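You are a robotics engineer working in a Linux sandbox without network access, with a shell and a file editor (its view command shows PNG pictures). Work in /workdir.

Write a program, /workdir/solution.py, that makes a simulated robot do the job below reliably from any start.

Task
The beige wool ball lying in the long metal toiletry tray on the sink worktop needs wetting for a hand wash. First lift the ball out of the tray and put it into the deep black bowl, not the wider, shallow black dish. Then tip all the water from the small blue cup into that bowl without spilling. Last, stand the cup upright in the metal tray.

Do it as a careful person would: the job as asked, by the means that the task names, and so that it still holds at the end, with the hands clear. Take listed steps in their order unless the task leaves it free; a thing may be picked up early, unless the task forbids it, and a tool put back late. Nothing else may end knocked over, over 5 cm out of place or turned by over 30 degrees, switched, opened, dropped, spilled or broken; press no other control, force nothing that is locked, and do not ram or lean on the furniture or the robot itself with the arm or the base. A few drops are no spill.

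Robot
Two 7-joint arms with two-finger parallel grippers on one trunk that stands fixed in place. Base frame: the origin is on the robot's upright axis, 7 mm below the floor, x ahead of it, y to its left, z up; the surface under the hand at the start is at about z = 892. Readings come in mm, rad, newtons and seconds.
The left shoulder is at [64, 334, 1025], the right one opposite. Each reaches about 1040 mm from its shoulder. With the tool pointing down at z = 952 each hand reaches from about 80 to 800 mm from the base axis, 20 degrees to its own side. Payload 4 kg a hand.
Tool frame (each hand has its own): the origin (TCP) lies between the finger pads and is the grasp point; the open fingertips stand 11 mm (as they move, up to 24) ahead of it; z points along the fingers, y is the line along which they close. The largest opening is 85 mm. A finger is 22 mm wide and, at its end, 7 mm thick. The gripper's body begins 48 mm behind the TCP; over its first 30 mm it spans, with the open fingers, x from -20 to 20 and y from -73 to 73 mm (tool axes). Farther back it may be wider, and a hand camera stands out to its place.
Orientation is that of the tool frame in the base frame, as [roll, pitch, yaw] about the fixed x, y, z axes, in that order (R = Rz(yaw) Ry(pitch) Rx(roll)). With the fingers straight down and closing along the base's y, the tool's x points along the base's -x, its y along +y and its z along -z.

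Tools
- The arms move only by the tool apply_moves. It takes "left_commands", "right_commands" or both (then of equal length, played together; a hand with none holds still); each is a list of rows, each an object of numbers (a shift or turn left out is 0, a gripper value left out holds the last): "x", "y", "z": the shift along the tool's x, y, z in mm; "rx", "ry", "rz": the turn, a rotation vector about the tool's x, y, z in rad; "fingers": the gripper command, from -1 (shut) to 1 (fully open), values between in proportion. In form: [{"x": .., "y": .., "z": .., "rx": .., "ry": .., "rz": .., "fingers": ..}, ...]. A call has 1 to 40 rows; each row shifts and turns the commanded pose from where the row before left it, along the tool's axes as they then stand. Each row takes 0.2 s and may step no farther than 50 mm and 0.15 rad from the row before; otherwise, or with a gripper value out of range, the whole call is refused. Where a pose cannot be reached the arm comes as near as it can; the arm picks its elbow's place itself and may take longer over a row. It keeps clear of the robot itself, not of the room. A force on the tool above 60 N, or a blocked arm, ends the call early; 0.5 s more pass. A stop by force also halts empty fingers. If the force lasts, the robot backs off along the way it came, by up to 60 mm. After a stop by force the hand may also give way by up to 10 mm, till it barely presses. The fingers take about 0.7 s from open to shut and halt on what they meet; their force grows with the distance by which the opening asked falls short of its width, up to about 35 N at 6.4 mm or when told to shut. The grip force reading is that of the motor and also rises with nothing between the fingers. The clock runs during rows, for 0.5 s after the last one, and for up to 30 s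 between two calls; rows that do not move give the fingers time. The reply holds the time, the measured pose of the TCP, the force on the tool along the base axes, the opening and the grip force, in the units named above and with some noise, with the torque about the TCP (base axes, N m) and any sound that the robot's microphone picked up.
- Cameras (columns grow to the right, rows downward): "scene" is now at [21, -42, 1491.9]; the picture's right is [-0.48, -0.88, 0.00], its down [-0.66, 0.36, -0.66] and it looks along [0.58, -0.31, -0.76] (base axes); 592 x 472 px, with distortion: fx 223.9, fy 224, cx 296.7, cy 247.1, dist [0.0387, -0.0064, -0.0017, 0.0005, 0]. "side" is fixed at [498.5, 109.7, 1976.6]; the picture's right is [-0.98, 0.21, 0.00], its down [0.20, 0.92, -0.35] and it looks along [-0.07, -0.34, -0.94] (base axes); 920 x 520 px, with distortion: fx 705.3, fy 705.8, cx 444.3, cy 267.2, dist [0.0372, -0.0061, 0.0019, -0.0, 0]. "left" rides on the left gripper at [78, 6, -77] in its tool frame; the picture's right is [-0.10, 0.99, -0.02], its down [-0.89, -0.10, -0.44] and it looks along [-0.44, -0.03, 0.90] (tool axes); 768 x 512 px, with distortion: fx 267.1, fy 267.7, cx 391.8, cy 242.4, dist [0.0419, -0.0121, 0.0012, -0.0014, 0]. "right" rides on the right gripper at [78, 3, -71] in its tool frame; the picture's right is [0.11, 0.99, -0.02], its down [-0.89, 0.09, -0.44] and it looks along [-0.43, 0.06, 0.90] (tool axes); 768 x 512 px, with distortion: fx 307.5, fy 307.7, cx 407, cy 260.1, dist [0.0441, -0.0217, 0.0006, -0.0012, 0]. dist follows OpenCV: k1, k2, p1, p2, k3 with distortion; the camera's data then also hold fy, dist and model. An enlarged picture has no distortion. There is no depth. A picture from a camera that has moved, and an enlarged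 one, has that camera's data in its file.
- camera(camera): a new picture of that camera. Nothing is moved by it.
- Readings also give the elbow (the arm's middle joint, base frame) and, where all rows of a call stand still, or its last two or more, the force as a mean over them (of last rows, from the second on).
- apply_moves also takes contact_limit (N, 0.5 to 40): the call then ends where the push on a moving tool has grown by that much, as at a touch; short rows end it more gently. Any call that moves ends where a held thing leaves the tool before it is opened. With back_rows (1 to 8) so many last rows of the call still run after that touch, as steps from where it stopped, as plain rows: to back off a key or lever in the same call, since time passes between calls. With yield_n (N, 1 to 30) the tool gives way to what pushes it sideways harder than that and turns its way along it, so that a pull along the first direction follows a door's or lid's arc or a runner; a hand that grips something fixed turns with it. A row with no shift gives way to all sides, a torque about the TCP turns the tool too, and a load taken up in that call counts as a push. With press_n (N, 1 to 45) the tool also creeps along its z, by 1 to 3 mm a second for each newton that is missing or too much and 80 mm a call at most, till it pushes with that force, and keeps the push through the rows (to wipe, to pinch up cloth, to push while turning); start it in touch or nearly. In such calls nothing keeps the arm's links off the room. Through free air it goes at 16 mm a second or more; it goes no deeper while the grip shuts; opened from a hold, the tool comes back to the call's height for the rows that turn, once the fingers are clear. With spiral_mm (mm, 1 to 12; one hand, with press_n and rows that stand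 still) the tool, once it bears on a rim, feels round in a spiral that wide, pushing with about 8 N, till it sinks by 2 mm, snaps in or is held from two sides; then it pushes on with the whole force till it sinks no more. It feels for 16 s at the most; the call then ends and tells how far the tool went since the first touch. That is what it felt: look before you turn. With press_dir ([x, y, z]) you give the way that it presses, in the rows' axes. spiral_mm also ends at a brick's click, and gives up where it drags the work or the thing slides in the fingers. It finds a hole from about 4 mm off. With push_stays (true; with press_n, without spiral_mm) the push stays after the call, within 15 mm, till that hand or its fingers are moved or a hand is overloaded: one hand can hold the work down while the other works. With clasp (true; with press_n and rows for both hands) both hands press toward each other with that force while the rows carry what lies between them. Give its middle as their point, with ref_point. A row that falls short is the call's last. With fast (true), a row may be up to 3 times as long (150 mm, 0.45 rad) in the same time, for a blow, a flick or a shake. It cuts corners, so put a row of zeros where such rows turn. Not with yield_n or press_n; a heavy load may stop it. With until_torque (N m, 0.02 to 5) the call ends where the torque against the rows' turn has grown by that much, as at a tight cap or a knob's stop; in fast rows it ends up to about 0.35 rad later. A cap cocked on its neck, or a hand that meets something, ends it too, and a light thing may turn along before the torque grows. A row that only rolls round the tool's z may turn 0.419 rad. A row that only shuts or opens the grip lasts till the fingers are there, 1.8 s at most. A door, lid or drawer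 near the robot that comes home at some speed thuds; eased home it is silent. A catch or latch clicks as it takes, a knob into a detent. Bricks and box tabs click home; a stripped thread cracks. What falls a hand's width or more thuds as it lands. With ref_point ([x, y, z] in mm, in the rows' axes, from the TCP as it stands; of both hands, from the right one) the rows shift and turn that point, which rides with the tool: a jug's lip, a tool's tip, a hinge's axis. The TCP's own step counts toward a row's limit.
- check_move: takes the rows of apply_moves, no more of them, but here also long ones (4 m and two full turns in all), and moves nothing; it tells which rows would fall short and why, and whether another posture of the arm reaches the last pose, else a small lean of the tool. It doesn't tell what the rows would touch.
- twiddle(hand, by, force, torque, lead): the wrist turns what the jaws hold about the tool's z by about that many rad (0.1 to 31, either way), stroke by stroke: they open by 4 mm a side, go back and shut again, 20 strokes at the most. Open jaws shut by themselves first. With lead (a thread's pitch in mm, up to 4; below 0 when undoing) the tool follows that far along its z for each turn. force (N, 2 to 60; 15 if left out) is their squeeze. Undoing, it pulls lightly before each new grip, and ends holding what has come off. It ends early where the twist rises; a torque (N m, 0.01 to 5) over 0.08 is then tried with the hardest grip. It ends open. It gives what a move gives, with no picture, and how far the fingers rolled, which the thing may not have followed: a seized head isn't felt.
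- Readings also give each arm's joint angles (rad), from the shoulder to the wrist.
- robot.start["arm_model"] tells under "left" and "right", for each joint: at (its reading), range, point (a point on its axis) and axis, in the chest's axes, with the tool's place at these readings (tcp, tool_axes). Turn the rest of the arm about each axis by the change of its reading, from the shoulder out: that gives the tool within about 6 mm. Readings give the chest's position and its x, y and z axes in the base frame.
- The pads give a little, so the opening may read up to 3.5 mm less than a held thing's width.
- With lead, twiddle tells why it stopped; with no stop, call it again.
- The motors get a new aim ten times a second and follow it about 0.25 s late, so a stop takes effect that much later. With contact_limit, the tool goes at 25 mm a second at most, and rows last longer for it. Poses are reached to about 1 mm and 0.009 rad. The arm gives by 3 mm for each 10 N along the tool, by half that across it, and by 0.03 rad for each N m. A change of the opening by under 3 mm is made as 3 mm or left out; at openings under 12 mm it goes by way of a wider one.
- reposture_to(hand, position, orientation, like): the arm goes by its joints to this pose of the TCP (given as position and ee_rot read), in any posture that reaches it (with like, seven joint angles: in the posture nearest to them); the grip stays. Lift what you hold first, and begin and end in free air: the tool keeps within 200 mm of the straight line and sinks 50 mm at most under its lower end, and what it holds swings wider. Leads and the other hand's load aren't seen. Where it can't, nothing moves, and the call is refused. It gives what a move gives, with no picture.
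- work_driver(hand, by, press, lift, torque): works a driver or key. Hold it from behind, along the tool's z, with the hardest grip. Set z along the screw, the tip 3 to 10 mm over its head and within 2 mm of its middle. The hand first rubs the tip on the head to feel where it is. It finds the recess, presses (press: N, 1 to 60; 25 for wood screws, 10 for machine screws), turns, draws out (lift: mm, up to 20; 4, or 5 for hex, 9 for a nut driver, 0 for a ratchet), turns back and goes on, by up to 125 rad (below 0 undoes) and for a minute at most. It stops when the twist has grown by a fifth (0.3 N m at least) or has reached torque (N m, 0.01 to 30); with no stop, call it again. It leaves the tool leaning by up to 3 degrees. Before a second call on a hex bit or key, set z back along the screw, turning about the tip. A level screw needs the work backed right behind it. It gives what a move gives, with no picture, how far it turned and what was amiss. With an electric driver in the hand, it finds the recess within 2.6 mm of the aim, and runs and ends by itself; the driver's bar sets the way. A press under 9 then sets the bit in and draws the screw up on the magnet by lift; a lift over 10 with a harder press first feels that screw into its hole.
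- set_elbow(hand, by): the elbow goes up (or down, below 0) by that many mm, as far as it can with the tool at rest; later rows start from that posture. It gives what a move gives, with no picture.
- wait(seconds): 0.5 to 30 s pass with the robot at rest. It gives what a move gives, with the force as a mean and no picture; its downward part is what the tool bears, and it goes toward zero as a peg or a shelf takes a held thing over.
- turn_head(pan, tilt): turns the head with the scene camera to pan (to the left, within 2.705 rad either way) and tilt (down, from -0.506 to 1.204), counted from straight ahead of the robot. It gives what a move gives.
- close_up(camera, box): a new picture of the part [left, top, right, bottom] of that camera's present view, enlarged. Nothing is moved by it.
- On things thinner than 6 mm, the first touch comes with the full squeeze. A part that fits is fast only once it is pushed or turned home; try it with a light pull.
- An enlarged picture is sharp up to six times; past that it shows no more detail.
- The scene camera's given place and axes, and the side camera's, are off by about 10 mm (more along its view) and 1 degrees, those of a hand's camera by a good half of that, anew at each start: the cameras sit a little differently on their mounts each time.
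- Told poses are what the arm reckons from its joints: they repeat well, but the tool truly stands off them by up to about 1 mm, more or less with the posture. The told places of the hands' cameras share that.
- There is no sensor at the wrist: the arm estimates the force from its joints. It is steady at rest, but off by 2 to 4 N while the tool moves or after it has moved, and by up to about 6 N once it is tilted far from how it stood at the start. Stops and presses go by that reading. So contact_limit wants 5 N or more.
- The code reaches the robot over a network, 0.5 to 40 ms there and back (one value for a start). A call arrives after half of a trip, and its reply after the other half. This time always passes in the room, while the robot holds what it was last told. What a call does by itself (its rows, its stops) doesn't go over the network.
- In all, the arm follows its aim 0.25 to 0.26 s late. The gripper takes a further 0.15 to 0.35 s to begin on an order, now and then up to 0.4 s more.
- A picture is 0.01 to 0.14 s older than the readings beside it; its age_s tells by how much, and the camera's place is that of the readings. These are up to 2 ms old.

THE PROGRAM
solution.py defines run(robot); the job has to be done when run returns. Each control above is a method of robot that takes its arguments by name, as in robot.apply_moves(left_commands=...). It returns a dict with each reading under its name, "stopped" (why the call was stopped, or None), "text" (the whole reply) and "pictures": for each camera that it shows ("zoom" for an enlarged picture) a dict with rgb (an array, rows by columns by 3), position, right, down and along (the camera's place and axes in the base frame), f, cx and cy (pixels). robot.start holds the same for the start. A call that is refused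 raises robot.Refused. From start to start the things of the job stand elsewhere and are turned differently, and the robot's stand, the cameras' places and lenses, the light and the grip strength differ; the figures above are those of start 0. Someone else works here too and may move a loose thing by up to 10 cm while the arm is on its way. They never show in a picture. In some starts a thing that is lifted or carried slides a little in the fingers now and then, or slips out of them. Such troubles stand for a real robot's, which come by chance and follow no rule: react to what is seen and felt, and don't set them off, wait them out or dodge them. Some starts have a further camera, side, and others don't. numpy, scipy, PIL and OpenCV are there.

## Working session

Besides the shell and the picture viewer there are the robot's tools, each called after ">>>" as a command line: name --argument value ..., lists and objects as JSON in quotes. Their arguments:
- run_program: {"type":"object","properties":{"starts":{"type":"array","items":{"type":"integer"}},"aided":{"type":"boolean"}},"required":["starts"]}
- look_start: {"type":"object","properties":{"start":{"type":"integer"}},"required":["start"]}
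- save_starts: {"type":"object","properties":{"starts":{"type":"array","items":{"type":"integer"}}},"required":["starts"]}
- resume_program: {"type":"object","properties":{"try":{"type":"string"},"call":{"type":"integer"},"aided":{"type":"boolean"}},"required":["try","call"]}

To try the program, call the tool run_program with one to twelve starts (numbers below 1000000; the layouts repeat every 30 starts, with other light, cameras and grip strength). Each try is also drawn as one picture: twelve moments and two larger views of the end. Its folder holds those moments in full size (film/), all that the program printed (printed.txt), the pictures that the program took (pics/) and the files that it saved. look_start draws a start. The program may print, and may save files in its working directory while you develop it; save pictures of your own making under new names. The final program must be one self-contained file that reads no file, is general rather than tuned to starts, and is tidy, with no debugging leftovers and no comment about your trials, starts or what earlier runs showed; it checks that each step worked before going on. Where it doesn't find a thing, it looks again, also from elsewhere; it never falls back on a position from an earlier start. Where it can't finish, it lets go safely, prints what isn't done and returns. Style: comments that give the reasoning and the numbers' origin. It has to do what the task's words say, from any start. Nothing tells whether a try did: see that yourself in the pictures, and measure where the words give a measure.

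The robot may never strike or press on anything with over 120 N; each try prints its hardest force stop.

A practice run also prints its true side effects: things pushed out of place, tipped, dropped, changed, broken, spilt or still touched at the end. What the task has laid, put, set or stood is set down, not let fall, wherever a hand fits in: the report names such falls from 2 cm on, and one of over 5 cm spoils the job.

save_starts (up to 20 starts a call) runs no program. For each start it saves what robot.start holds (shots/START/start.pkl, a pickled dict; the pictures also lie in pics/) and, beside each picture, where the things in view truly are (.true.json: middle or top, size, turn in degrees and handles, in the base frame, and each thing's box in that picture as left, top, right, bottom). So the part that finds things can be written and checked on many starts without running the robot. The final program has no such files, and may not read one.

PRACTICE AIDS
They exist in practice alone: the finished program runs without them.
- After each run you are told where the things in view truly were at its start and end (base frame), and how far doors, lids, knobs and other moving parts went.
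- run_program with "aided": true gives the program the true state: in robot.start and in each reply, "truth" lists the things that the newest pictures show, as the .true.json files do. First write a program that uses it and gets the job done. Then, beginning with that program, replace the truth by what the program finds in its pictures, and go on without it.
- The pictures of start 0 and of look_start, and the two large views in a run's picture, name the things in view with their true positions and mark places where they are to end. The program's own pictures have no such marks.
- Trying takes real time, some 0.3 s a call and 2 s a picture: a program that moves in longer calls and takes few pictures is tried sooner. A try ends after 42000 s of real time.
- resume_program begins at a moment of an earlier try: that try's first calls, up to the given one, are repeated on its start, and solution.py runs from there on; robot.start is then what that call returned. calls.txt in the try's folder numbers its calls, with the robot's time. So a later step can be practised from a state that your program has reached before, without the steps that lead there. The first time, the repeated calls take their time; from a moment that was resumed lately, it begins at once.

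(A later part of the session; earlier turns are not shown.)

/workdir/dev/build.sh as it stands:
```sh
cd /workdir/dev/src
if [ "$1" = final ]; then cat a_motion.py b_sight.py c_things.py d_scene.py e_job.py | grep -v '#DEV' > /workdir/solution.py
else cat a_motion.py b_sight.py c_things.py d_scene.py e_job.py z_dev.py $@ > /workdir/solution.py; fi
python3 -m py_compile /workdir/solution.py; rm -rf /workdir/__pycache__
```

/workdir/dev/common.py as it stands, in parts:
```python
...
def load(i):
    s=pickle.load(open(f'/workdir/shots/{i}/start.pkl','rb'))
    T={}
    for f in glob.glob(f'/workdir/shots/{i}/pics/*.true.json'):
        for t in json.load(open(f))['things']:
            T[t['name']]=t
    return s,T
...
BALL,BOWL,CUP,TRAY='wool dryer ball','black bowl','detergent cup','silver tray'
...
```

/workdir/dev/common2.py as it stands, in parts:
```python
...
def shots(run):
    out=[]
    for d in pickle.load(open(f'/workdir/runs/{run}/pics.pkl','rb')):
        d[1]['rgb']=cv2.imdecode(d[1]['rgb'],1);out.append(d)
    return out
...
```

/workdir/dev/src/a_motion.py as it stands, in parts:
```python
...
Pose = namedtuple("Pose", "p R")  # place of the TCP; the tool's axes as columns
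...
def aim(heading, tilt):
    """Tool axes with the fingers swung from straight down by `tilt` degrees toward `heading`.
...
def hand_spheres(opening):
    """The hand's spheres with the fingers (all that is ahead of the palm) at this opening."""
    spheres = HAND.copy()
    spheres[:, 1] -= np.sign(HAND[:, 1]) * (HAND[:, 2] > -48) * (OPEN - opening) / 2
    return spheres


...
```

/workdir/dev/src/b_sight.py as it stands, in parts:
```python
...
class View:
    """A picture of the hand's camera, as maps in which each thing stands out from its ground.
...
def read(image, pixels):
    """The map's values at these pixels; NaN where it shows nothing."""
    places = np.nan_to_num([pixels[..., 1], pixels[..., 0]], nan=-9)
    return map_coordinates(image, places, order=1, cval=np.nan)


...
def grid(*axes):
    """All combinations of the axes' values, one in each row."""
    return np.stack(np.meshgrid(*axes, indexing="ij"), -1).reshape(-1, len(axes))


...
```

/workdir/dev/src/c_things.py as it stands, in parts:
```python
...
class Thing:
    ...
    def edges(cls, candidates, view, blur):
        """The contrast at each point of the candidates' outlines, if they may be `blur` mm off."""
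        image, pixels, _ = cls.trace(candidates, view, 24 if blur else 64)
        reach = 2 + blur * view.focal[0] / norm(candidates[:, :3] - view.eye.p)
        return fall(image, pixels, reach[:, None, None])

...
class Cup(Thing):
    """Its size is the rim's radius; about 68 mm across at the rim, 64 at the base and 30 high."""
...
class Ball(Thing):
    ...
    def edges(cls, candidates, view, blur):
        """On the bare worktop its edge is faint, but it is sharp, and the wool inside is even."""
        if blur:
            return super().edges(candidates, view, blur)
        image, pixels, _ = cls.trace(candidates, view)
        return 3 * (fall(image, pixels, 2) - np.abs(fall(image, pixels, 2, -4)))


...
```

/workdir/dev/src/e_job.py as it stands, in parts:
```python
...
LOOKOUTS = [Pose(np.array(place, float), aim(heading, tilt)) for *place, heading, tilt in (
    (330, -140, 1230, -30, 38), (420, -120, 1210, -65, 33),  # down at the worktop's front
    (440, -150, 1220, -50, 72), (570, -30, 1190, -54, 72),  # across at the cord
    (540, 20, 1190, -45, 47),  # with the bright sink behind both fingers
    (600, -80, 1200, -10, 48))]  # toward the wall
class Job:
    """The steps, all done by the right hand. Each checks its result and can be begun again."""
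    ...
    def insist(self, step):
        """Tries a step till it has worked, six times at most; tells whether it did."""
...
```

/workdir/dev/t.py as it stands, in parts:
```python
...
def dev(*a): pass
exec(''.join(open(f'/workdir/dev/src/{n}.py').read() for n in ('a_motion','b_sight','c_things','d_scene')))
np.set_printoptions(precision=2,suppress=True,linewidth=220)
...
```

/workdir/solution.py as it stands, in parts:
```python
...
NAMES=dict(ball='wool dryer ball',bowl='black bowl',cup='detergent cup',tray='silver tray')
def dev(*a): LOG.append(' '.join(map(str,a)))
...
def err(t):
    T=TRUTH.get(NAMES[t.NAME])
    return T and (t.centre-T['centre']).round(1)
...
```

```bash
cd /workdir/dev; cat o1.txt o2.txt | grep -c ok; grep -n "change" src/e_job.py; cat src/survey_only.py src/moved_test.py
cat > src/survey3.py <<'E'


def _run(robot):
    job=Job(robot);job.insist(job.get_ready)
    def survey():
        for job.attempt in (2,1):
            try:
                job.survey();S=job.scene
                dev('  attempt',job.attempt,*[f'{n} {t.score:.2f} {err(t)}' for n in NAMES for t in [getattr(S,n)]])
            except Trouble as e: dev('  attempt',job.attempt,'FAIL',e)
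    job.insist(survey)
E
bash build.sh survey3.py; tail -3 /workdir/solution.py
```

```text
39
275:        views, change = [], (0, 1, -1)[self.attempt % 3]
278:            self.arm.follow([Pose(place + (20 * abs(change), 0, 0), turn(0.15 * change * UP) @ R)])


Job.move_ball=Job.pour=Job.stand_cup=Job.step_back=lambda s:None


# Rehearsal of the re-finding: the program's belief about a thing is falsified; the world is not touched.
_approach=Job.approach
RNG=np.random.default_rng(int(time.time()));SEEN=set()
def approach(self,thing,*a,**k):
    key=(thing.NAME,self.load and self.load.NAME)
    if key not in SEEN:
        SEEN.add(key);d=RNG.uniform(70,100)*level(RNG.uniform(0,360))
        if thing.NAME=='ball': d=np.array([-10.,RNG.uniform(30,60),0])
        if thing.NAME=='tray': d=np.array([0,RNG.choice([-60,60.]),0])
        dev('FALSIFY',thing.NAME,d);self.scene.displace(thing,thing.foot+d)
    return _approach(self,thing,*a,**k)
Job.approach=approach
                dev('  attempt',job.attempt,*[f'{n} {t.score:.2f} {err(t)}' for n in NAMES for t in [getattr(S,n)]])
            except Trouble as e: dev('  attempt',job.attempt,'FAIL',e)
    job.insist(survey)
```

>>> run_program --starts '[30,44,33,36]' --aided true

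```text
start 30: the program crashed; ended at 41 s after 27 calls; force stops 0; side effects: none; picture: runs/035_start30/film.png
truly, at the start (base frame, mm): wool dryer ball middle [801.0, -220.0, 928.0], turned -75.0 degrees; black bowl middle [416.0, -239.0, 933.0], turned 94.0 degrees; detergent cup middle [262.0, -272.0, 907.0], turned 138.0 degrees; silver tray middle [796.0, -310.0, 900.0], turned 178.0 degrees; hair dryer cord middle [325.0, -371.0, 916.0]; hair dryer stand middle [649.0, -382.0, 1166.0], turned 177.0 degrees
truly, at the end (base frame, mm): wool dryer ball middle [801.0, -220.0, 928.0], turned -75.0 degrees; black bowl middle [416.0, -239.0, 933.0], turned 94.0 degrees; detergent cup middle [262.0, -272.0, 907.0], turned 138.0 degrees; silver tray middle [796.0, -310.0, 900.0], turned 178.0 degrees; faucet spout middle [782.0, 125.0, 990.0], turned to 0.0 degrees (shut -40.0, open 40.0); hair dryer middle [662.0, -373.0, 1460.0], turned 160.0 degrees; cold tap middle [837.0, 68.0, 932.0], turned to 0.0 degrees (shut 0.0, open 120.0); hair dryer stand middle [649.0, -382.0, 1166.0], turned 177.0 degrees; hair oil bottle middle [787.0, -338.0, 970.0], turned -112.0 degrees; hand cream tube middle [798.0, -397.0, 986.0], turned -127.0 degrees; hot tap middle [842.0, 187.0, 932.0], turned to 0.0 degrees (shut 0.0, open 120.0)
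truly, parts that move: faucet spout turns from -40 (shut) to 40 (open) degrees: 0 at the start, 0 to 0 on the way, 0 at the end; cold tap turns from 0 (shut) to 120 (open) degrees: 0 at the start, 0 to 0 on the way, 0 at the end; hot tap turns from 0 (shut) to 120 (open) degrees: 0 at the start, 0 to 0 on the way, 0 at the end
Traceback (most recent call last):
  File "solution.py", line 1128, in run
    try: _run(Spy(robot))
         ~~~~^^^^^^^^^^^^
  File "solution.py", line 1141, in _run
    job.insist(survey)
    ~~~~~~~~~~^^^^^^^^
  File "solution.py", line 1123, in insist
    if step.__name__=="survey" and ok and PICS: dev('  ',*[f'{n} {t.numbers.round(1)} {t.score:.2f} {err(t)}' for n in NAMES for t in [getattr(S,n)]])
                                                                  ^^^^^^^^^
AttributeError: 'NoneType' object has no attribute 'numbers'

start 44: the program ran to its end; ended at 49 s after 27 calls; force stops 0; side effects: none; picture: runs/035_start44/film.png
truly, at the start (base frame, mm): wool dryer ball middle [771.0, -218.0, 916.0], turned -47.0 degrees; black bowl middle [483.0, -275.0, 920.0], turned -178.0 degrees; detergent cup middle [268.0, -203.0, 894.0], turned -161.0 degrees; silver tray middle [786.0, -297.0, 888.0], turned -178.0 degrees; hair dryer cord middle [322.0, -398.0, 903.0]; hair dryer switch middle [621.0, -382.0, 1452.0], slid to 0.0 (shut 0.0, open 23.0); hair dryer middle [658.0, -371.0, 1447.0], turned 165.0 degrees; hair dryer stand middle [646.0, -381.0, 1154.0], turned -178.0 degrees
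truly, at the end (base frame, mm): wool dryer ball middle [771.0, -218.0, 916.0], turned -47.0 degrees; black bowl middle [483.0, -275.0, 920.0], turned -178.0 degrees; detergent cup middle [268.0, -203.0, 894.0], turned -161.0 degrees; silver tray middle [786.0, -297.0, 888.0], turned -178.0 degrees; faucet spout middle [736.0, 136.0, 978.0], turned to 0.0 degrees (shut -40.0, open 40.0); hair dryer middle [658.0, -371.0, 1447.0], turned 165.0 degrees; cold tap middle [796.0, 84.0, 920.0], turned to 0.0 degrees (shut 0.0, open 120.0); hair dryer stand middle [646.0, -381.0, 1154.0], turned -178.0 degrees; hair oil bottle middle [780.0, -326.0, 951.0], turned -108.0 degrees; hair dryer switch middle [621.0, -382.0, 1452.0], slid to 0.0 (shut 0.0, open 23.0); hand cream tube middle [796.0, -383.0, 968.0], turned -123.0 degrees; hot tap middle [791.0, 203.0, 920.0], turned to 0.0 degrees (shut 0.0, open 120.0)
truly, parts that move: hair dryer switch slides from 0 (shut) to 23 (open) mm: 0 at the start, 0 to 0 on the way, 0 at the end; faucet spout turns from -40 (shut) to 40 (open) degrees: 0 at the start, 0 to 0 on the way, 0 at the end; cold tap turns from 0 (shut) to 120 (open) degrees: 0 at the start, 0 to 0 on the way, 0 at the end; hot tap turns from 0 (shut) to 120 (open) degrees: 0 at the start, 0 to 0 on the way, 0 at the end

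start 33: the program ran to its end; ended at 47 s after 27 calls; force stops 0; side effects: none; picture: runs/035_start33/film.png
truly, at the start (base frame, mm): wool dryer ball middle [899.0, -170.0, 988.0], turned 29.0 degrees; black bowl middle [539.0, -401.0, 993.0], turned 171.0 degrees; detergent cup middle [553.0, -196.0, 965.0], turned -2.0 degrees; silver tray middle [901.0, -246.0, 958.0], turned -175.0 degrees; hair dryer cord middle [412.0, -377.0, 975.0]; hair drawer middle [506.0, -298.0, 814.0], slid to 0.0 (shut 0.0, open 384.0); hair dryer stand middle [757.0, -343.0, 1242.0], turned -175.0 degrees
truly, at the end (base frame, mm): wool dryer ball middle [899.0, -170.0, 988.0], turned 29.0 degrees; black bowl middle [539.0, -401.0, 993.0], turned 171.0 degrees; detergent cup middle [553.0, -196.0, 965.0], turned -2.0 degrees; silver tray middle [901.0, -246.0, 958.0], turned -175.0 degrees; hair dryer stand middle [757.0, -343.0, 1242.0], turned -175.0 degrees; hair oil bottle middle [896.0, -277.0, 1027.0], turned -105.0 degrees; faucet spout middle [826.0, 212.0, 1054.0], turned to 0.0 degrees (shut -40.0, open 40.0); cold tap middle [892.0, 160.0, 992.0], turned to 0.0 degrees (shut 0.0, open 120.0); hair dryer cord middle [412.0, -377.0, 975.0]; hand cream tube middle [916.0, -337.0, 1055.0], turned -120.0 degrees
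truly, parts that move: hair drawer slides from 0 (shut) to 384 (open) mm: 0 at the start, 0 to 0 on the way, 0 at the end; faucet spout turns from -40 (shut) to 40 (open) degrees: 0 at the start, 0 to 0 on the way, 0 at the end; cold tap turns from 0 (shut) to 120 (open) degrees: 0 at the start, 0 to 0 on the way, 0 at the end

start 36: the program ran to its end; ended at 46 s after 27 calls; force stops 0; side effects: none; picture: runs/035_start36/film.png
truly, at the start (base frame, mm): wool dryer ball middle [937.0, -70.0, 1014.0], turned 0.0 degrees; black bowl middle [575.0, -333.0, 1019.0], turned 15.0 degrees; detergent cup middle [398.0, -146.0, 990.0], turned -118.0 degrees; silver tray middle [946.0, -166.0, 984.0], turned -171.0 degrees; hair dryer cord middle [452.0, -302.0, 1000.0]; hair drawer middle [546.0, -220.0, 836.0], slid to 0.0 (shut 0.0, open 393.0); hair dryer stand middle [804.0, -262.0, 1274.0], turned -174.0 degrees
truly, at the end (base frame, mm): wool dryer ball middle [937.0, -70.0, 1014.0], turned 0.0 degrees; black bowl middle [575.0, -333.0, 1019.0], turned 15.0 degrees; detergent cup middle [398.0, -146.0, 990.0], turned -118.0 degrees; silver tray middle [946.0, -166.0, 984.0], turned -171.0 degrees; hair dryer stand middle [804.0, -262.0, 1274.0], turned -174.0 degrees; hair dryer cord middle [452.0, -302.0, 1000.0]; hair oil bottle middle [943.0, -199.0, 1051.0], turned -101.0 degrees; hair drawer middle [546.0, -220.0, 836.0], slid to 0.0 (shut 0.0, open 393.0); hand cream tube middle [967.0, -259.0, 1073.0], turned -116.0 degrees
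truly, parts that move: hair drawer slides from 0 (shut) to 393 (open) mm: 0 at the start, 0 to 0 on the way, 0 at the end; faucet spout turns from -40 (shut) to 40 (open) degrees: 0 at the start, 0 to 0 on the way, 0 at the end
```

```bash
cd /workdir/runs; grep -H "attempt\|fingers\|cord" 035*/log.txt; cat 035_start30/log.txt; cat ../dev/mont.py; cat ../dev/common2.py; ls 035_start30/pics
```

```text
035_start30/log.txt:  attempt 2 FAIL the arm fell short of its aim
035_start30/log.txt:fingers [0.79 0.8 ] [-6.  -1.5 -6. ]
035_start30/log.txt:  attempt 1 FAIL the cup is not to be seen
035_start33/log.txt:  attempt 2 FAIL the arm fell short of its aim
035_start33/log.txt:fingers [0.77 0.77] [0. 3. 6.]
035_start33/log.txt:cord [ 483 -386  173  -22  -17    0] 18.221699
035_start33/log.txt:  attempt 1 ball 0.79 [ 2.5  1.6 -0.2] bowl 0.62 [-0.1 -1.1  0.4] cup 0.95 [ 0.4 -0.2  0.9] tray 0.77 [3.1 2.8 3. ]
035_start36/log.txt:  attempt 2 FAIL the arm fell short of its aim
035_start36/log.txt:fingers [0.78 0.79] [-1.5 -7.5  3. ]
035_start36/log.txt:cord [ 516 -309  182  -27  -16    0] 17.0043
035_start36/log.txt:  attempt 1 ball 0.86 [ 1.3  0.4 -2.4] bowl 0.60 [-1.  -0.8 -1.6] cup 0.93 [-0.2 -0.4 -0.7] tray 0.75 [ 1.6 -0.2  0.2]
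035_start44/log.txt:  attempt 2 FAIL the arm fell short of its aim
035_start44/log.txt:fingers [0.77 0.74] [ 1.5 -1.5 12. ]
035_start44/log.txt:cord [ 399 -416  187  -59  -24    0] 19.845707
035_start44/log.txt:  attempt 1 ball 1.00 [-0.3  2.1 -1. ] bowl 0.91 [-0.1 -0.1  0.6] cup 0.73 [-0.   0.8 -0.2] tray 0.94 [-1.3  4.8  1.2]
  plan: #3 of 4/5 cost 1.1 head -90 tilt 0 room [242.] play 0.18 miss 0.0 travel 0.5
  plan: #2 of 5/5 cost 2.0 head 90 tilt 0 room [91.] play 0.12 miss 0.0 travel 0.0
  plan: #0 of 3/5 cost 3.0 head 90 tilt 0 room [89.] play 0.12 miss 0.2 travel 1.7
== get_ready True t 15.3 cpu 0.1 top None
0 survey.survey.look_round 17.6 w 85.2 0.0 F [-0.4 -0.7  1.2] p [ 350. -140. 1230.]
1 survey.survey.look_round 20.0 w 85.2 0.0 F [ 0.5 -2.9  0.8] p [ 440. -120. 1210.]
2 survey.survey.look_round 22.6 w 85.2 0.0 F [-0.9 -2.3 -0.5] p [ 460. -150. 1219.]
3 survey.survey.look_round 25.0 w 85.2 0.1 F [-0.1 -5.1 -0.3] p [ 589.  -29. 1190.]
  attempt 2 FAIL the arm fell short of its aim
4 survey.survey.look_round 29.7 w 85.2 0.0 F [ 1.6 -3.9  1.1] p [ 349. -140. 1230.]
5 survey.survey.look_round 32.1 w 85.2 0.1 F [-0.8 -1.6  1.9] p [ 441. -121. 1210.]
6 survey.survey.look_round 34.7 w 85.2 0.0 F [ 0.1 -4.3 -0.1] p [ 460. -150. 1220.]
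7 survey.survey.look_round 37.0 w 85.2 0.1 F [-0.7 -3.2  1.7] p [ 590.  -29. 1189.]
8 survey.survey.look_round 39.0 w 85.2 0.1 F [ 0.6 -3.5 -0.4] p [ 560.   20. 1191.]
9 survey.survey.look_round 41.4 w 85.2 0.1 F [-0.5  0.  -2.4] p [ 620.  -80. 1200.]
fingers [0.79 0.8 ] [-6.  -1.5 -6. ]
  attempt 1 FAIL the cup is not to be seen
== survey True t 41.4 cpu 5.1 top None
import sys,cv2,glob,numpy as np,os
def mont(ims,cols=3,w=600,out='/workdir/dev/z.png',names=None):
    h=int(w*2/3);o=[]
    for k,im in enumerate(ims):
        f=min(w/im.shape[1],h/im.shape[0]);r=cv2.resize(im,None,fx=f,fy=f,interpolation=cv2.INTER_AREA if f<1 else cv2.INTER_CUBIC)[:h,:w]
        if r.ndim==2: r=np.dstack([r]*3)
        c=np.zeros((h,w,3),np.uint8);c[:r.shape[0],:r.shape[1]]=r
        if names: cv2.putText(c,str(names[k]),(5,18),0,0.55,(0,255,255),1)
        o.append(c)
    while len(o)%cols:o.append(np.zeros_like(o[0]))
    cv2.imwrite(out,np.vstack([np.hstack(o[k:k+cols]) for k in range(0,len(o),cols)]))
if __name__=='__main__':
    fs=sys.argv[3:]
    mont([cv2.imread(f) for f in fs],int(sys.argv[1]),int(sys.argv[2]),names=[f.split('/')[-3][4:]+' '+os.path.basename(f)[:-4] for f in fs])
from t import *
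def dev(*a): pass
def shots(run):
    out=[]
    for d in pickle.load(open(f'/workdir/runs/{run}/pics.pkl','rb')):
        d[1]['rgb']=cv2.imdecode(d[1]['rgb'],1);out.append(d)
    return out
def view(d,mount=None,mask=True):
    return View(d[1],Pose(*d[3]),d[5].copy() if mount is None else mount,blind(d[4],(0,0,3,d[6]+8) if d[6] else None) if mask else ())
def runs(*pre): return sorted((d for d in os.listdir('/workdir/runs') if d[:3] in pre and os.path.exists(f'/workdir/runs/{d}/pics.pkl')),key=lambda d:(d[:3],int(d[9:])))
000_left.json
000_left.png
000_right.json
000_right.png
000_scene.json
000_scene.png
000_side.json
000_side.png
009_right.json
009_right.png
011_right.json
011_right.png
014_right.json
014_right.png
016_right.json
016_right.png
021_right.json
021_right.png
023_right.json
023_right.png
025_right.json
025_right.png
028_right.json
028_right.png
030_right.json
030_right.png
032_right.json
032_right.png
```

```bash
cd /workdir/dev; python3 mont.py 3 600 /workdir/runs/035_start30/pics/{021,023,025,028,030,032}_right.png; python3 - <<'E'
from common import *
for i in range(20):
    st,T=load(i);print(i,T[CUP]['centre'],T[BOWL]['centre'],T['hair dryer cord']['centre'],np.round(st['right_position']))
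E
grep -h "ball \[" /workdir/runs/02[7-9]*/log.txt /workdir/runs/03*/log.txt | sed 's/.*cup \(\[[^]]*\] [0-9.]*\).*/\1/' | sort | head -20; sed -n 14,22p /workdir/runs/035_start30/calls.txt | cut -c1-400
```

```text
0 [262.0, -272.0, 907.0] [416.0, -239.0, 933.0] [325.0, -371.0, 916.0] [ 315. -335. 1224.]
1 [291.0, -191.0, 886.0] [443.0, -380.0, 912.0] [338.0, -379.0, 895.0] [ 359. -408. 1203.]
2 [417.0, -111.0, 967.0] [594.0, -202.0, 995.0] [418.0, -327.0, 977.0] [ 373. -336. 1129.]
3 [553.0, -196.0, 965.0] [539.0, -401.0, 993.0] [412.0, -377.0, 975.0] [ 374. -336. 1129.]
4 [298.0, -203.0, 899.0] [452.0, -274.0, 925.0] [312.0, -396.0, 908.0] [ 301. -347. 1215.]
5 [343.0, -229.0, 918.0] [509.0, -253.0, 945.0] [341.0, -370.0, 927.0] [ 300. -348. 1236.]
6 [398.0, -146.0, 990.0] [575.0, -333.0, 1019.0] [452.0, -302.0, 1000.0] [ 374. -336. 1129.]
7 [321.0, -216.0, 873.0] [533.0, -210.0, 899.0] [382.0, -338.0, 882.0] [ 300. -227. 1219.]
8 [347.0, -124.0, 989.0] [563.0, -138.0, 1018.0] [397.0, -284.0, 999.0] [ 374. -336. 1129.]
9 [378.0, -170.0, 1009.0] [555.0, -244.0, 1038.0] [356.0, -352.0, 1019.0] [ 499. -335. 1129.]
10 [236.0, -272.0, 867.0] [403.0, -346.0, 892.0] [300.0, -369.0, 876.0] [ 355. -411. 1210.]
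11 [282.0, -190.0, 894.0] [512.0, -293.0, 919.0] [341.0, -394.0, 903.0] [ 337. -314. 1210.]
12 [281.0, -203.0, 961.0] [452.0, -407.0, 990.0] [344.0, -388.0, 971.0] [ 499. -336. 1129.]
13 [272.0, -229.0, 902.0] [457.0, -203.0, 928.0] [338.0, -308.0, 911.0] [ 330. -320. 1220.]
14 [268.0, -203.0, 894.0] [483.0, -275.0, 920.0] [322.0, -398.0, 903.0] [ 341. -307. 1213.]
15 [364.0, -160.0, 873.0] [434.0, -328.0, 898.0] [342.0, -359.0, 881.0] [ 355. -412. 1188.]
16 [328.0, -271.0, 979.0] [510.0, -279.0, 1007.0] [395.0, -420.0, 989.0] [ 374. -335. 1130.]
17 [307.0, -267.0, 906.0] [496.0, -270.0, 933.0] [320.0, -375.0, 915.0] [ 338. -425. 1225.]
18 [398.0, -176.0, 999.0] [504.0, -391.0, 1028.0] [391.0, -401.0, 1009.0] [ 374. -335. 1130.]
19 [292.0, -272.0, 880.0] [456.0, -240.0, 906.0] [339.0, -350.0, 889.0] [ 345. -420. 1226.]
FALSIFY ball [-10.    32.54   0.  ]
FALSIFY ball [-10.    36.14   0.  ]
FALSIFY ball [-10.    41.17   0.  ]
FALSIFY ball [-10.    45.63   0.  ]
FALSIFY ball [-10.    56.91   0.  ]
FALSIFY ball [-10.    59.72   0.  ]
[ 236.  -271.7  852.4   31.6] 0.94
[ 260.9 -272.2  891.3   33.3] 0.83
[ 261.2 -272.4  890.6   33. ] 0.81
[ 267.5 -198.8  878.4   33.1] 0.74
[ 268.  -202.2  879.1   32.9] 0.73
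[ 281.7 -202.3  945.    35.8] 0.89
[ 282.6 -189.2  877.5   33. ] 0.89
[ 292.  -189.5  871.2   32.9] 0.91
[ 292.4 -190.2  872.9   32.7] 0.91
[ 298.2 -203.   882.3   32.9] 0.87
[ 298.9 -203.5  883.8   32.9] 0.94
[ 308.  -266.1  891.    33.3] 0.90
[ 320.7 -215.2  857.8   32.4] 0.92
[ 321.1 -215.9  857.8   32.4] 0.93
14 26.0 s apply_moves
15 26.9 s set_elbow
16 29.7 s apply_moves
17 29.7 s camera
18 32.1 s apply_moves
19 32.1 s camera
20 34.7 s apply_moves
21 34.7 s camera
22 37.0 s apply_moves
```

View /workdir/dev/z.png

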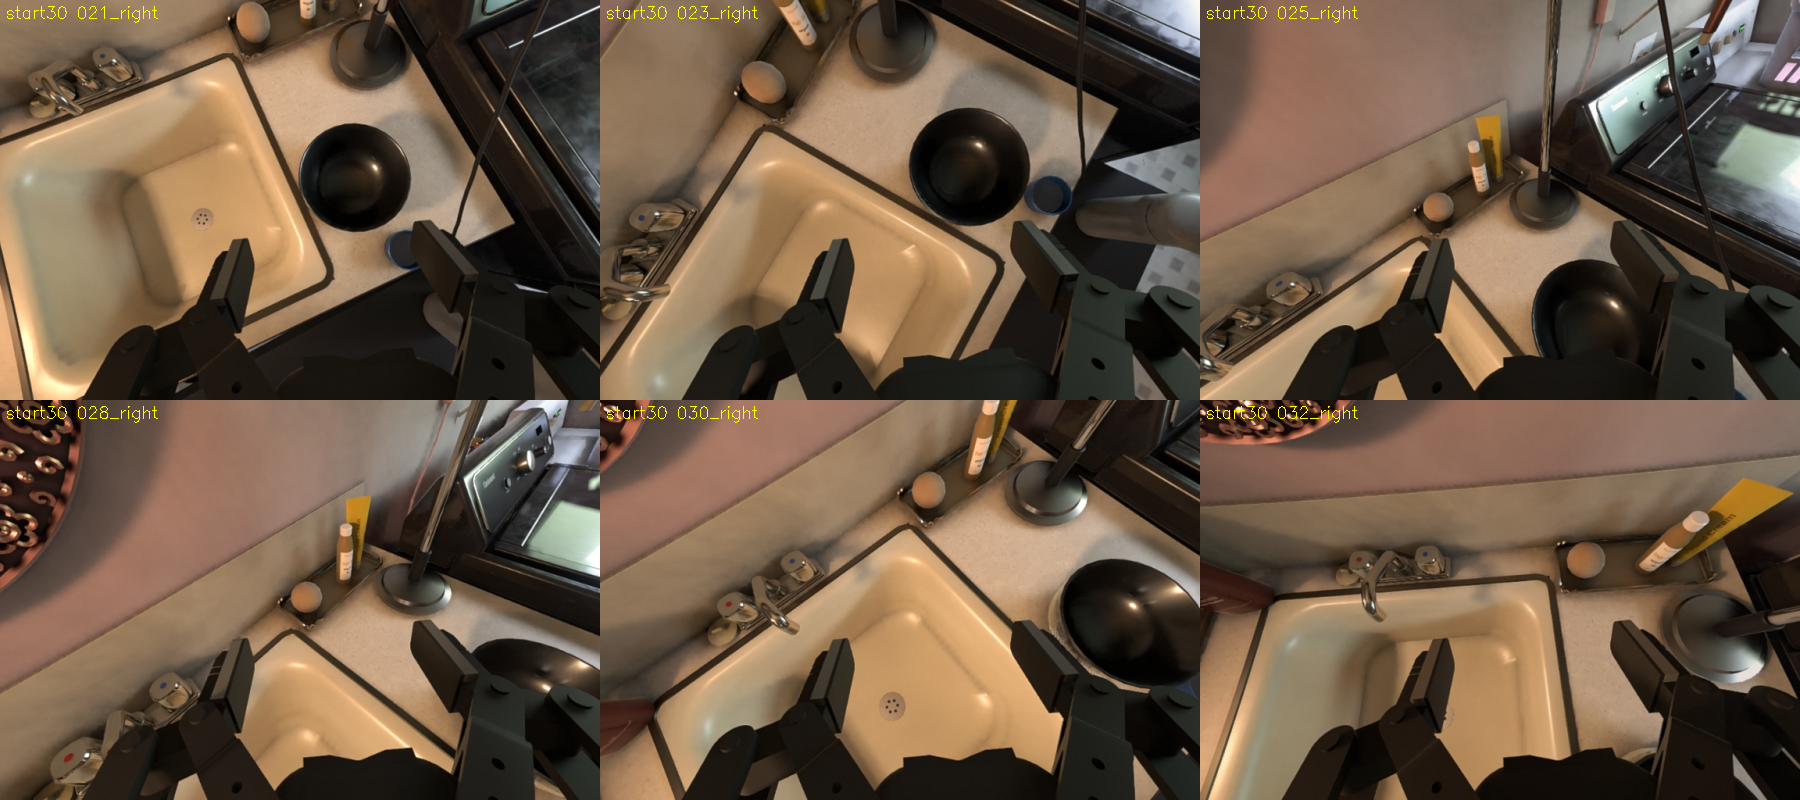

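```bash
cd /workdir/dev; cat t.py | head -30; cat > cov.py <<'E'
from common2 import *
src=''.join(open(f'src/{n}.py').read() for n in ('a_motion','b_sight','c_things','d_scene','e_job'));exec(src)
d=shots('035_start30')[0];T0=Pose(*d[3]);pic=d[1]
def mk(P):
    p=dict(pic);M=P.R@T0.R.T
    p['position']=P.p+M@(np.array(pic['position'])-T0.p)
    for a in('right','down','along'):p[a]=M@np.array(pic[a])
    return View(p,P,np.zeros(6),[s+(0,0,0,5) for s in hand_spheres(85) if s[2]>-90])
def L(x,y,z,h,t): return Pose(np.array([x,y,z],float),aim(h,t))
xs=np.arange(200,620,30);ys=np.arange(-80,-420,-30)
def vis(P,C):
    v=mk(P);return np.isfinite(Cup.edges(C,v,0)).mean(1)
def show(Ps):
    out=[]
    for z in (860,990):
        C=grid(xs,ys,z,33).astype(float)
        out.append(sum(vis(P,C) for P in Ps).reshape(len(xs),len(ys)))
    print('    ',*['%4d'%y for y in ys],' |',*['%4d'%y for y in ys])
    for k,x in enumerate(xs): print('%4d'%x,*['%4.1f'%a for a in out[0][k]],' |',*['%4.1f'%a for a in out[1][k]])
if __name__=='__main__':
    show(LOOKOUTS);show(LOOKOUTS[:1]);show(LOOKOUTS[1:2])
E
python3 cov.py
```

```text
from common import *
from mont import mont
import time,sys
def dev(*a): pass
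exec(''.join(open(f'/workdir/dev/src/{n}.py').read() for n in ('a_motion','b_sight','c_things','d_scene')))
np.set_printoptions(precision=2,suppress=True,linewidth=220)
def true(T,n):
    t=T[n];c=t['centre'];s=t['size'];z=t['foot_top_z'][0]
    if n==BALL: return np.array([c[0],c[1],c[2]-s[0]/2,s[0]/2])
    if n==TRAY: return np.array([c[0],c[1],z,s[1],(t['yaw']+90)%180])
    r=np.mean(s[:2])/2
    return np.array([c[0],c[1],c[2]-s[2]/2,r])
def blind(w,held=None):
    h=hand_spheres(w);h=h[(h[:,2]>-90)]+[0,0,0,5]
    return list(h)+([held] if held is not None else [])
def draw(p,pxs,w=None,k=2):
    o=cv2.resize(show(p['rgb']),None,fx=k,fy=k,interpolation=cv2.INTER_CUBIC)
    for px,col in zip(pxs,[(0,0,255),(0,255,0),(255,255,0),(255,0,255),(0,255,255),(255,0,0)]*3):
        for q in px.reshape(-1,2):
            if np.isfinite(q).all(): cv2.circle(o,tuple(np.int32(q*k+k/2).tolist()),1 if w else 2,col,-1)
    return crop(o,np.nanmean(pxs[0].reshape(-1,2),0)*k,w*k) if w else o

SURV=sorted((d for d in os.listdir('/workdir/runs') if d.startswith('022')),key=lambda d:int(d[9:]))
def rep(c,o,t):
    s,f=c.last;far=norm(f[:,:2]-t[:2])>25
    return f"{c.__name__} {(o.numbers-t).round(1) if o else None} {max(list(s[~far])+[0]):.2f}/{max(list(s[far])+[0]):.2f}"
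      -80 -110 -140 -170 -200 -230 -260 -290 -320 -350 -380 -410  |  -80 -110 -140 -170 -200 -230 -260 -290 -320 -350 -380 -410
 200  1.2  1.0  1.0  1.0  1.4  1.5  1.5  1.5  1.5  1.7  1.8  2.2  |  1.0  1.0  1.1  1.2  1.4  1.1  1.0  1.2  1.6  1.8  2.1  2.2
 230  1.5  1.2  1.0  1.0  1.4  1.8  2.2  1.9  1.7  2.1  2.5  2.8  |  1.1  1.0  1.0  1.3  1.2  1.2  1.0  1.3  1.5  2.0  2.3  2.4
 260  1.7  1.5  1.4  1.4  1.9  2.2  2.6  2.5  2.6  2.8  3.0  3.3  |  1.3  1.0  1.0  1.5  1.5  1.3  1.1  1.4  1.6  2.1  2.5  2.7
 290  2.0  1.8  1.6  1.8  2.1  2.8  2.8  2.7  3.1  3.4  3.7  4.0  |  1.7  1.4  1.4  1.4  1.9  1.9  1.9  1.9  1.9  2.5  2.6  2.9
 320  2.0  2.0  2.1  2.2  2.5  2.9  3.0  3.2  3.5  3.7  3.8  4.0  |  1.7  1.6  1.9  2.0  2.3  2.4  2.5  2.7  2.8  3.0  3.3  3.2
 350  2.0  2.0  2.1  2.6  2.9  3.2  3.5  3.6  3.7  3.9  4.0  4.0  |  1.7  2.2  2.3  2.7  3.2  3.2  3.2  3.4  3.3  3.3  3.7  3.7
 380  2.2  2.3  2.4  2.8  3.1  3.5  3.8  4.0  4.0  3.9  3.9  4.0  |  1.7  2.5  2.9  3.5  3.9  3.9  4.1  4.3  3.8  3.7  3.9  4.1
 410  2.6  2.7  2.9  3.2  3.5  3.8  4.0  4.1  4.1  4.1  4.0  4.0  |  1.7  2.8  3.2  3.8  4.2  4.4  4.5  4.5  4.3  4.0  3.9  4.3
 440  3.1  3.1  3.3  3.6  3.9  3.7  4.0  4.0  4.1  4.2  4.2  4.3  |  2.1  2.9  3.3  4.0  4.3  4.5  4.6  4.7  4.6  4.5  4.5  4.4
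 470  3.8  4.2  4.1  4.3  4.5  4.1  4.1  4.0  4.0  4.3  4.3  4.4  |  2.4  3.3  3.8  3.9  4.3  4.5  4.6  4.8  4.9  4.8  4.8  4.6
 500  4.2  4.7  5.1  5.3  4.8  4.5  4.2  4.0  4.0  4.1  4.6  4.9  |  3.4  3.8  4.4  4.4  4.2  4.3  4.5  4.7  5.0  5.2  5.1  4.8
 530  4.5  5.3  5.7  5.8  5.3  4.9  4.3  4.0  4.0  4.2  4.8  5.0  |  4.3  4.6  4.8  4.5  4.3  4.1  4.6  4.8  5.3  5.6  5.2  5.0
 560  4.9  5.2  5.6  5.9  5.5  5.1  4.6  4.5  4.4  4.8  5.2  5.5  |  4.8  5.1  5.0  4.8  4.6  4.6  5.0  5.1  5.6  6.0  5.5  4.8
 590  4.8  5.2  5.5  5.7  5.4  5.4  4.9  4.8  5.0  5.2  5.5  5.8  |  4.9  5.0  4.8  4.9  4.8  4.9  5.3  5.6  5.9  5.9  5.2  4.8
      -80 -110 -140 -170 -200 -230 -260 -290 -320 -350 -380 -410  |  -80 -110 -140 -170 -200 -230 -260 -290 -320 -350 -380 -410
 200  1.0  1.0  1.0  1.0  0.8  0.5  0.3  0.0  0.0  0.2  0.4  0.8  |  1.0  1.0  0.9  0.7  0.6  0.1  0.0  0.2  0.6  0.8  1.0  1.0
 230  1.0  1.0  1.0  1.0  1.0  0.6  0.4  0.1  0.0  0.3  0.6  0.8  |  1.0  1.0  1.0  0.9  0.6  0.2  0.0  0.3  0.5  0.9  1.0  1.0
 260  1.0  1.0  1.0  1.0  1.0  0.8  0.6  0.5  0.4  0.5  0.7  0.9  |  1.0  1.0  1.0  1.0  0.7  0.4  0.1  0.4  0.6  0.9  1.0  1.0
 290  1.0  1.0  1.0  1.0  1.0  1.0  0.8  0.7  0.7  0.8  0.9  1.0  |  1.0  1.0  1.0  1.0  0.8  0.6  0.6  0.6  0.8  1.0  1.0  1.0
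 320  1.0  1.0  1.0  1.0  1.0  1.0  1.0  1.0  1.0  1.0  1.0  1.0  |  0.9  1.0  1.0  1.0  1.0  0.9  0.8  0.9  1.0  1.0  1.0  1.0
 350  1.0  1.0  1.0  1.0  1.0  1.0  1.0  1.0  1.0  1.0  1.0  1.0  |  0.7  1.0  1.0  1.0  1.0  1.0  1.0  1.0  1.0  1.0  1.0  1.0
 380  1.0  1.0  1.0  1.0  1.0  1.0  1.0  1.0  1.0  1.0  1.0  1.0  |  0.6  1.0  1.0  1.0  1.0  1.0  1.0  1.0  1.0  1.0  1.0  1.0
 410  0.9  1.0  1.0  1.0  1.0  1.0  1.0  1.0  1.0  1.0  1.0  1.0  |  0.7  1.0  1.0  1.0  1.0  1.0  1.0  1.0  1.0  1.0  1.0  1.0
 440  1.0  1.0  1.0  1.0  1.0  1.0  1.0  1.0  1.0  1.0  1.0  1.0  |  0.8  1.0  1.0  1.0  1.0  1.0  1.0  1.0  1.0  1.0  1.0  1.0
 470  1.0  1.0  1.0  1.0  1.0  1.0  1.0  1.0  1.0  1.0  1.0  1.0  |  1.0  1.0  1.0  1.0  1.0  1.0  1.0  1.0  1.0  1.0  1.0  1.0
 500  1.0  1.0  1.0  1.0  1.0  1.0  1.0  1.0  1.0  1.0  1.0  1.0  |  1.0  1.0  1.0  1.0  1.0  1.0  1.0  1.0  1.0  1.0  1.0  1.0
 530  1.0  1.0  1.0  1.0  1.0  1.0  1.0  1.0  1.0  1.0  1.0  1.0  |  1.0  1.0  1.0  1.0  1.0  1.0  1.0  1.0  1.0  1.0  1.0  1.0
 560  1.0  1.0  1.0  1.0  1.0  1.0  1.0  1.0  1.0  1.0  1.0  1.0  |  1.0  1.0  1.0  1.0  1.0  1.0  1.0  1.0  1.0  1.0  1.0  0.8
 590  1.0  1.0  1.0  1.0  1.0  1.0  1.0  1.0  1.0  1.0  1.0  1.0  |  1.0  1.0  1.0  1.0  1.0  1.0  1.0  1.0  1.0  1.0  0.7  0.6
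      -80 -110 -140 -170 -200 -230 -260 -290 -320 -350 -380 -410  |  -80 -110 -140 -170 -200 -230 -260 -290 -320 -350 -380 -410
 200  0.2  0.0  0.0  0.0  0.3  0.7  0.8  1.0  1.0  1.0  1.0  1.0  |  0.0  0.0  0.2  0.5  0.8  1.0  1.0  1.0  1.0  1.0  1.0  1.0
 230  0.5  0.2  0.0  0.0  0.2  0.6  0.9  1.0  1.0  1.0  1.0  1.0  |  0.1  0.0  0.0  0.4  0.7  1.0  1.0  1.0  1.0  1.0  1.0  1.0
 260  0.7  0.5  0.4  0.4  0.5  0.7  1.0  1.0  1.0  1.0  1.0  1.0  |  0.3  0.0  0.0  0.3  0.6  0.8  1.0  1.0  1.0  1.0  1.0  1.0
 290  1.0  0.8  0.6  0.6  0.7  0.8  1.0  1.0  1.0  1.0  1.0  1.0  |  0.7  0.4  0.3  0.2  0.7  0.9  1.0  1.0  1.0  1.0  1.0  1.0
 320  1.0  1.0  1.0  0.9  1.0  1.0  1.0  1.0  1.0  1.0  1.0  1.0  |  0.8  0.6  0.5  0.5  0.7  1.0  1.0  1.0  1.0  1.0  1.0  1.0
 350  1.0  1.0  1.0  1.0  1.0  1.0  1.0  1.0  1.0  1.0  1.0  1.0  |  1.0  0.9  0.8  0.8  0.9  1.0  1.0  1.0  1.0  1.0  1.0  1.0
 380  1.0  1.0  1.0  1.0  1.0  1.0  1.0  1.0  1.0  1.0  1.0  1.0  |  1.0  1.0  1.0  1.0  1.0  1.0  1.0  1.0  1.0  1.0  1.0  1.0
 410  1.0  1.0  1.0  1.0  1.0  1.0  1.0  1.0  1.0  1.0  1.0  1.0  |  1.0  1.0  1.0  1.0  1.0  1.0  1.0  1.0  1.0  1.0  1.0  1.0
 440  1.0  1.0  1.0  1.0  1.0  1.0  1.0  1.0  1.0  1.0  1.0  1.0  |  1.0  1.0  1.0  1.0  1.0  1.0  1.0  1.0  1.0  1.0  1.0  0.8
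 470  1.0  1.0  1.0  1.0  1.0  1.0  1.0  1.0  1.0  1.0  1.0  1.0  |  0.7  0.9  1.0  1.0  1.0  1.0  1.0  1.0  1.0  1.0  1.0  0.7
 500  0.8  1.0  1.0  1.0  1.0  1.0  1.0  1.0  1.0  1.0  1.0  1.0  |  0.5  0.8  1.0  1.0  1.0  1.0  1.0  1.0  1.0  1.0  0.9  0.6
 530  0.7  0.9  1.0  1.0  1.0  1.0  1.0  1.0  1.0  1.0  1.0  1.0  |  0.6  0.8  1.0  1.0  1.0  1.0  1.0  1.0  1.0  1.0  0.8  0.5
 560  0.6  0.9  1.0  1.0  1.0  1.0  1.0  1.0  1.0  1.0  1.0  1.0  |  0.7  0.9  1.0  1.0  1.0  1.0  1.0  1.0  1.0  1.0  0.6  0.4
 590  0.7  1.0  1.0  1.0  1.0  1.0  1.0  1.0  1.0  1.0  1.0  1.0  |  0.9  1.0  1.0  1.0  1.0  1.0  1.0  1.0  1.0  0.9  0.5  0.4
```

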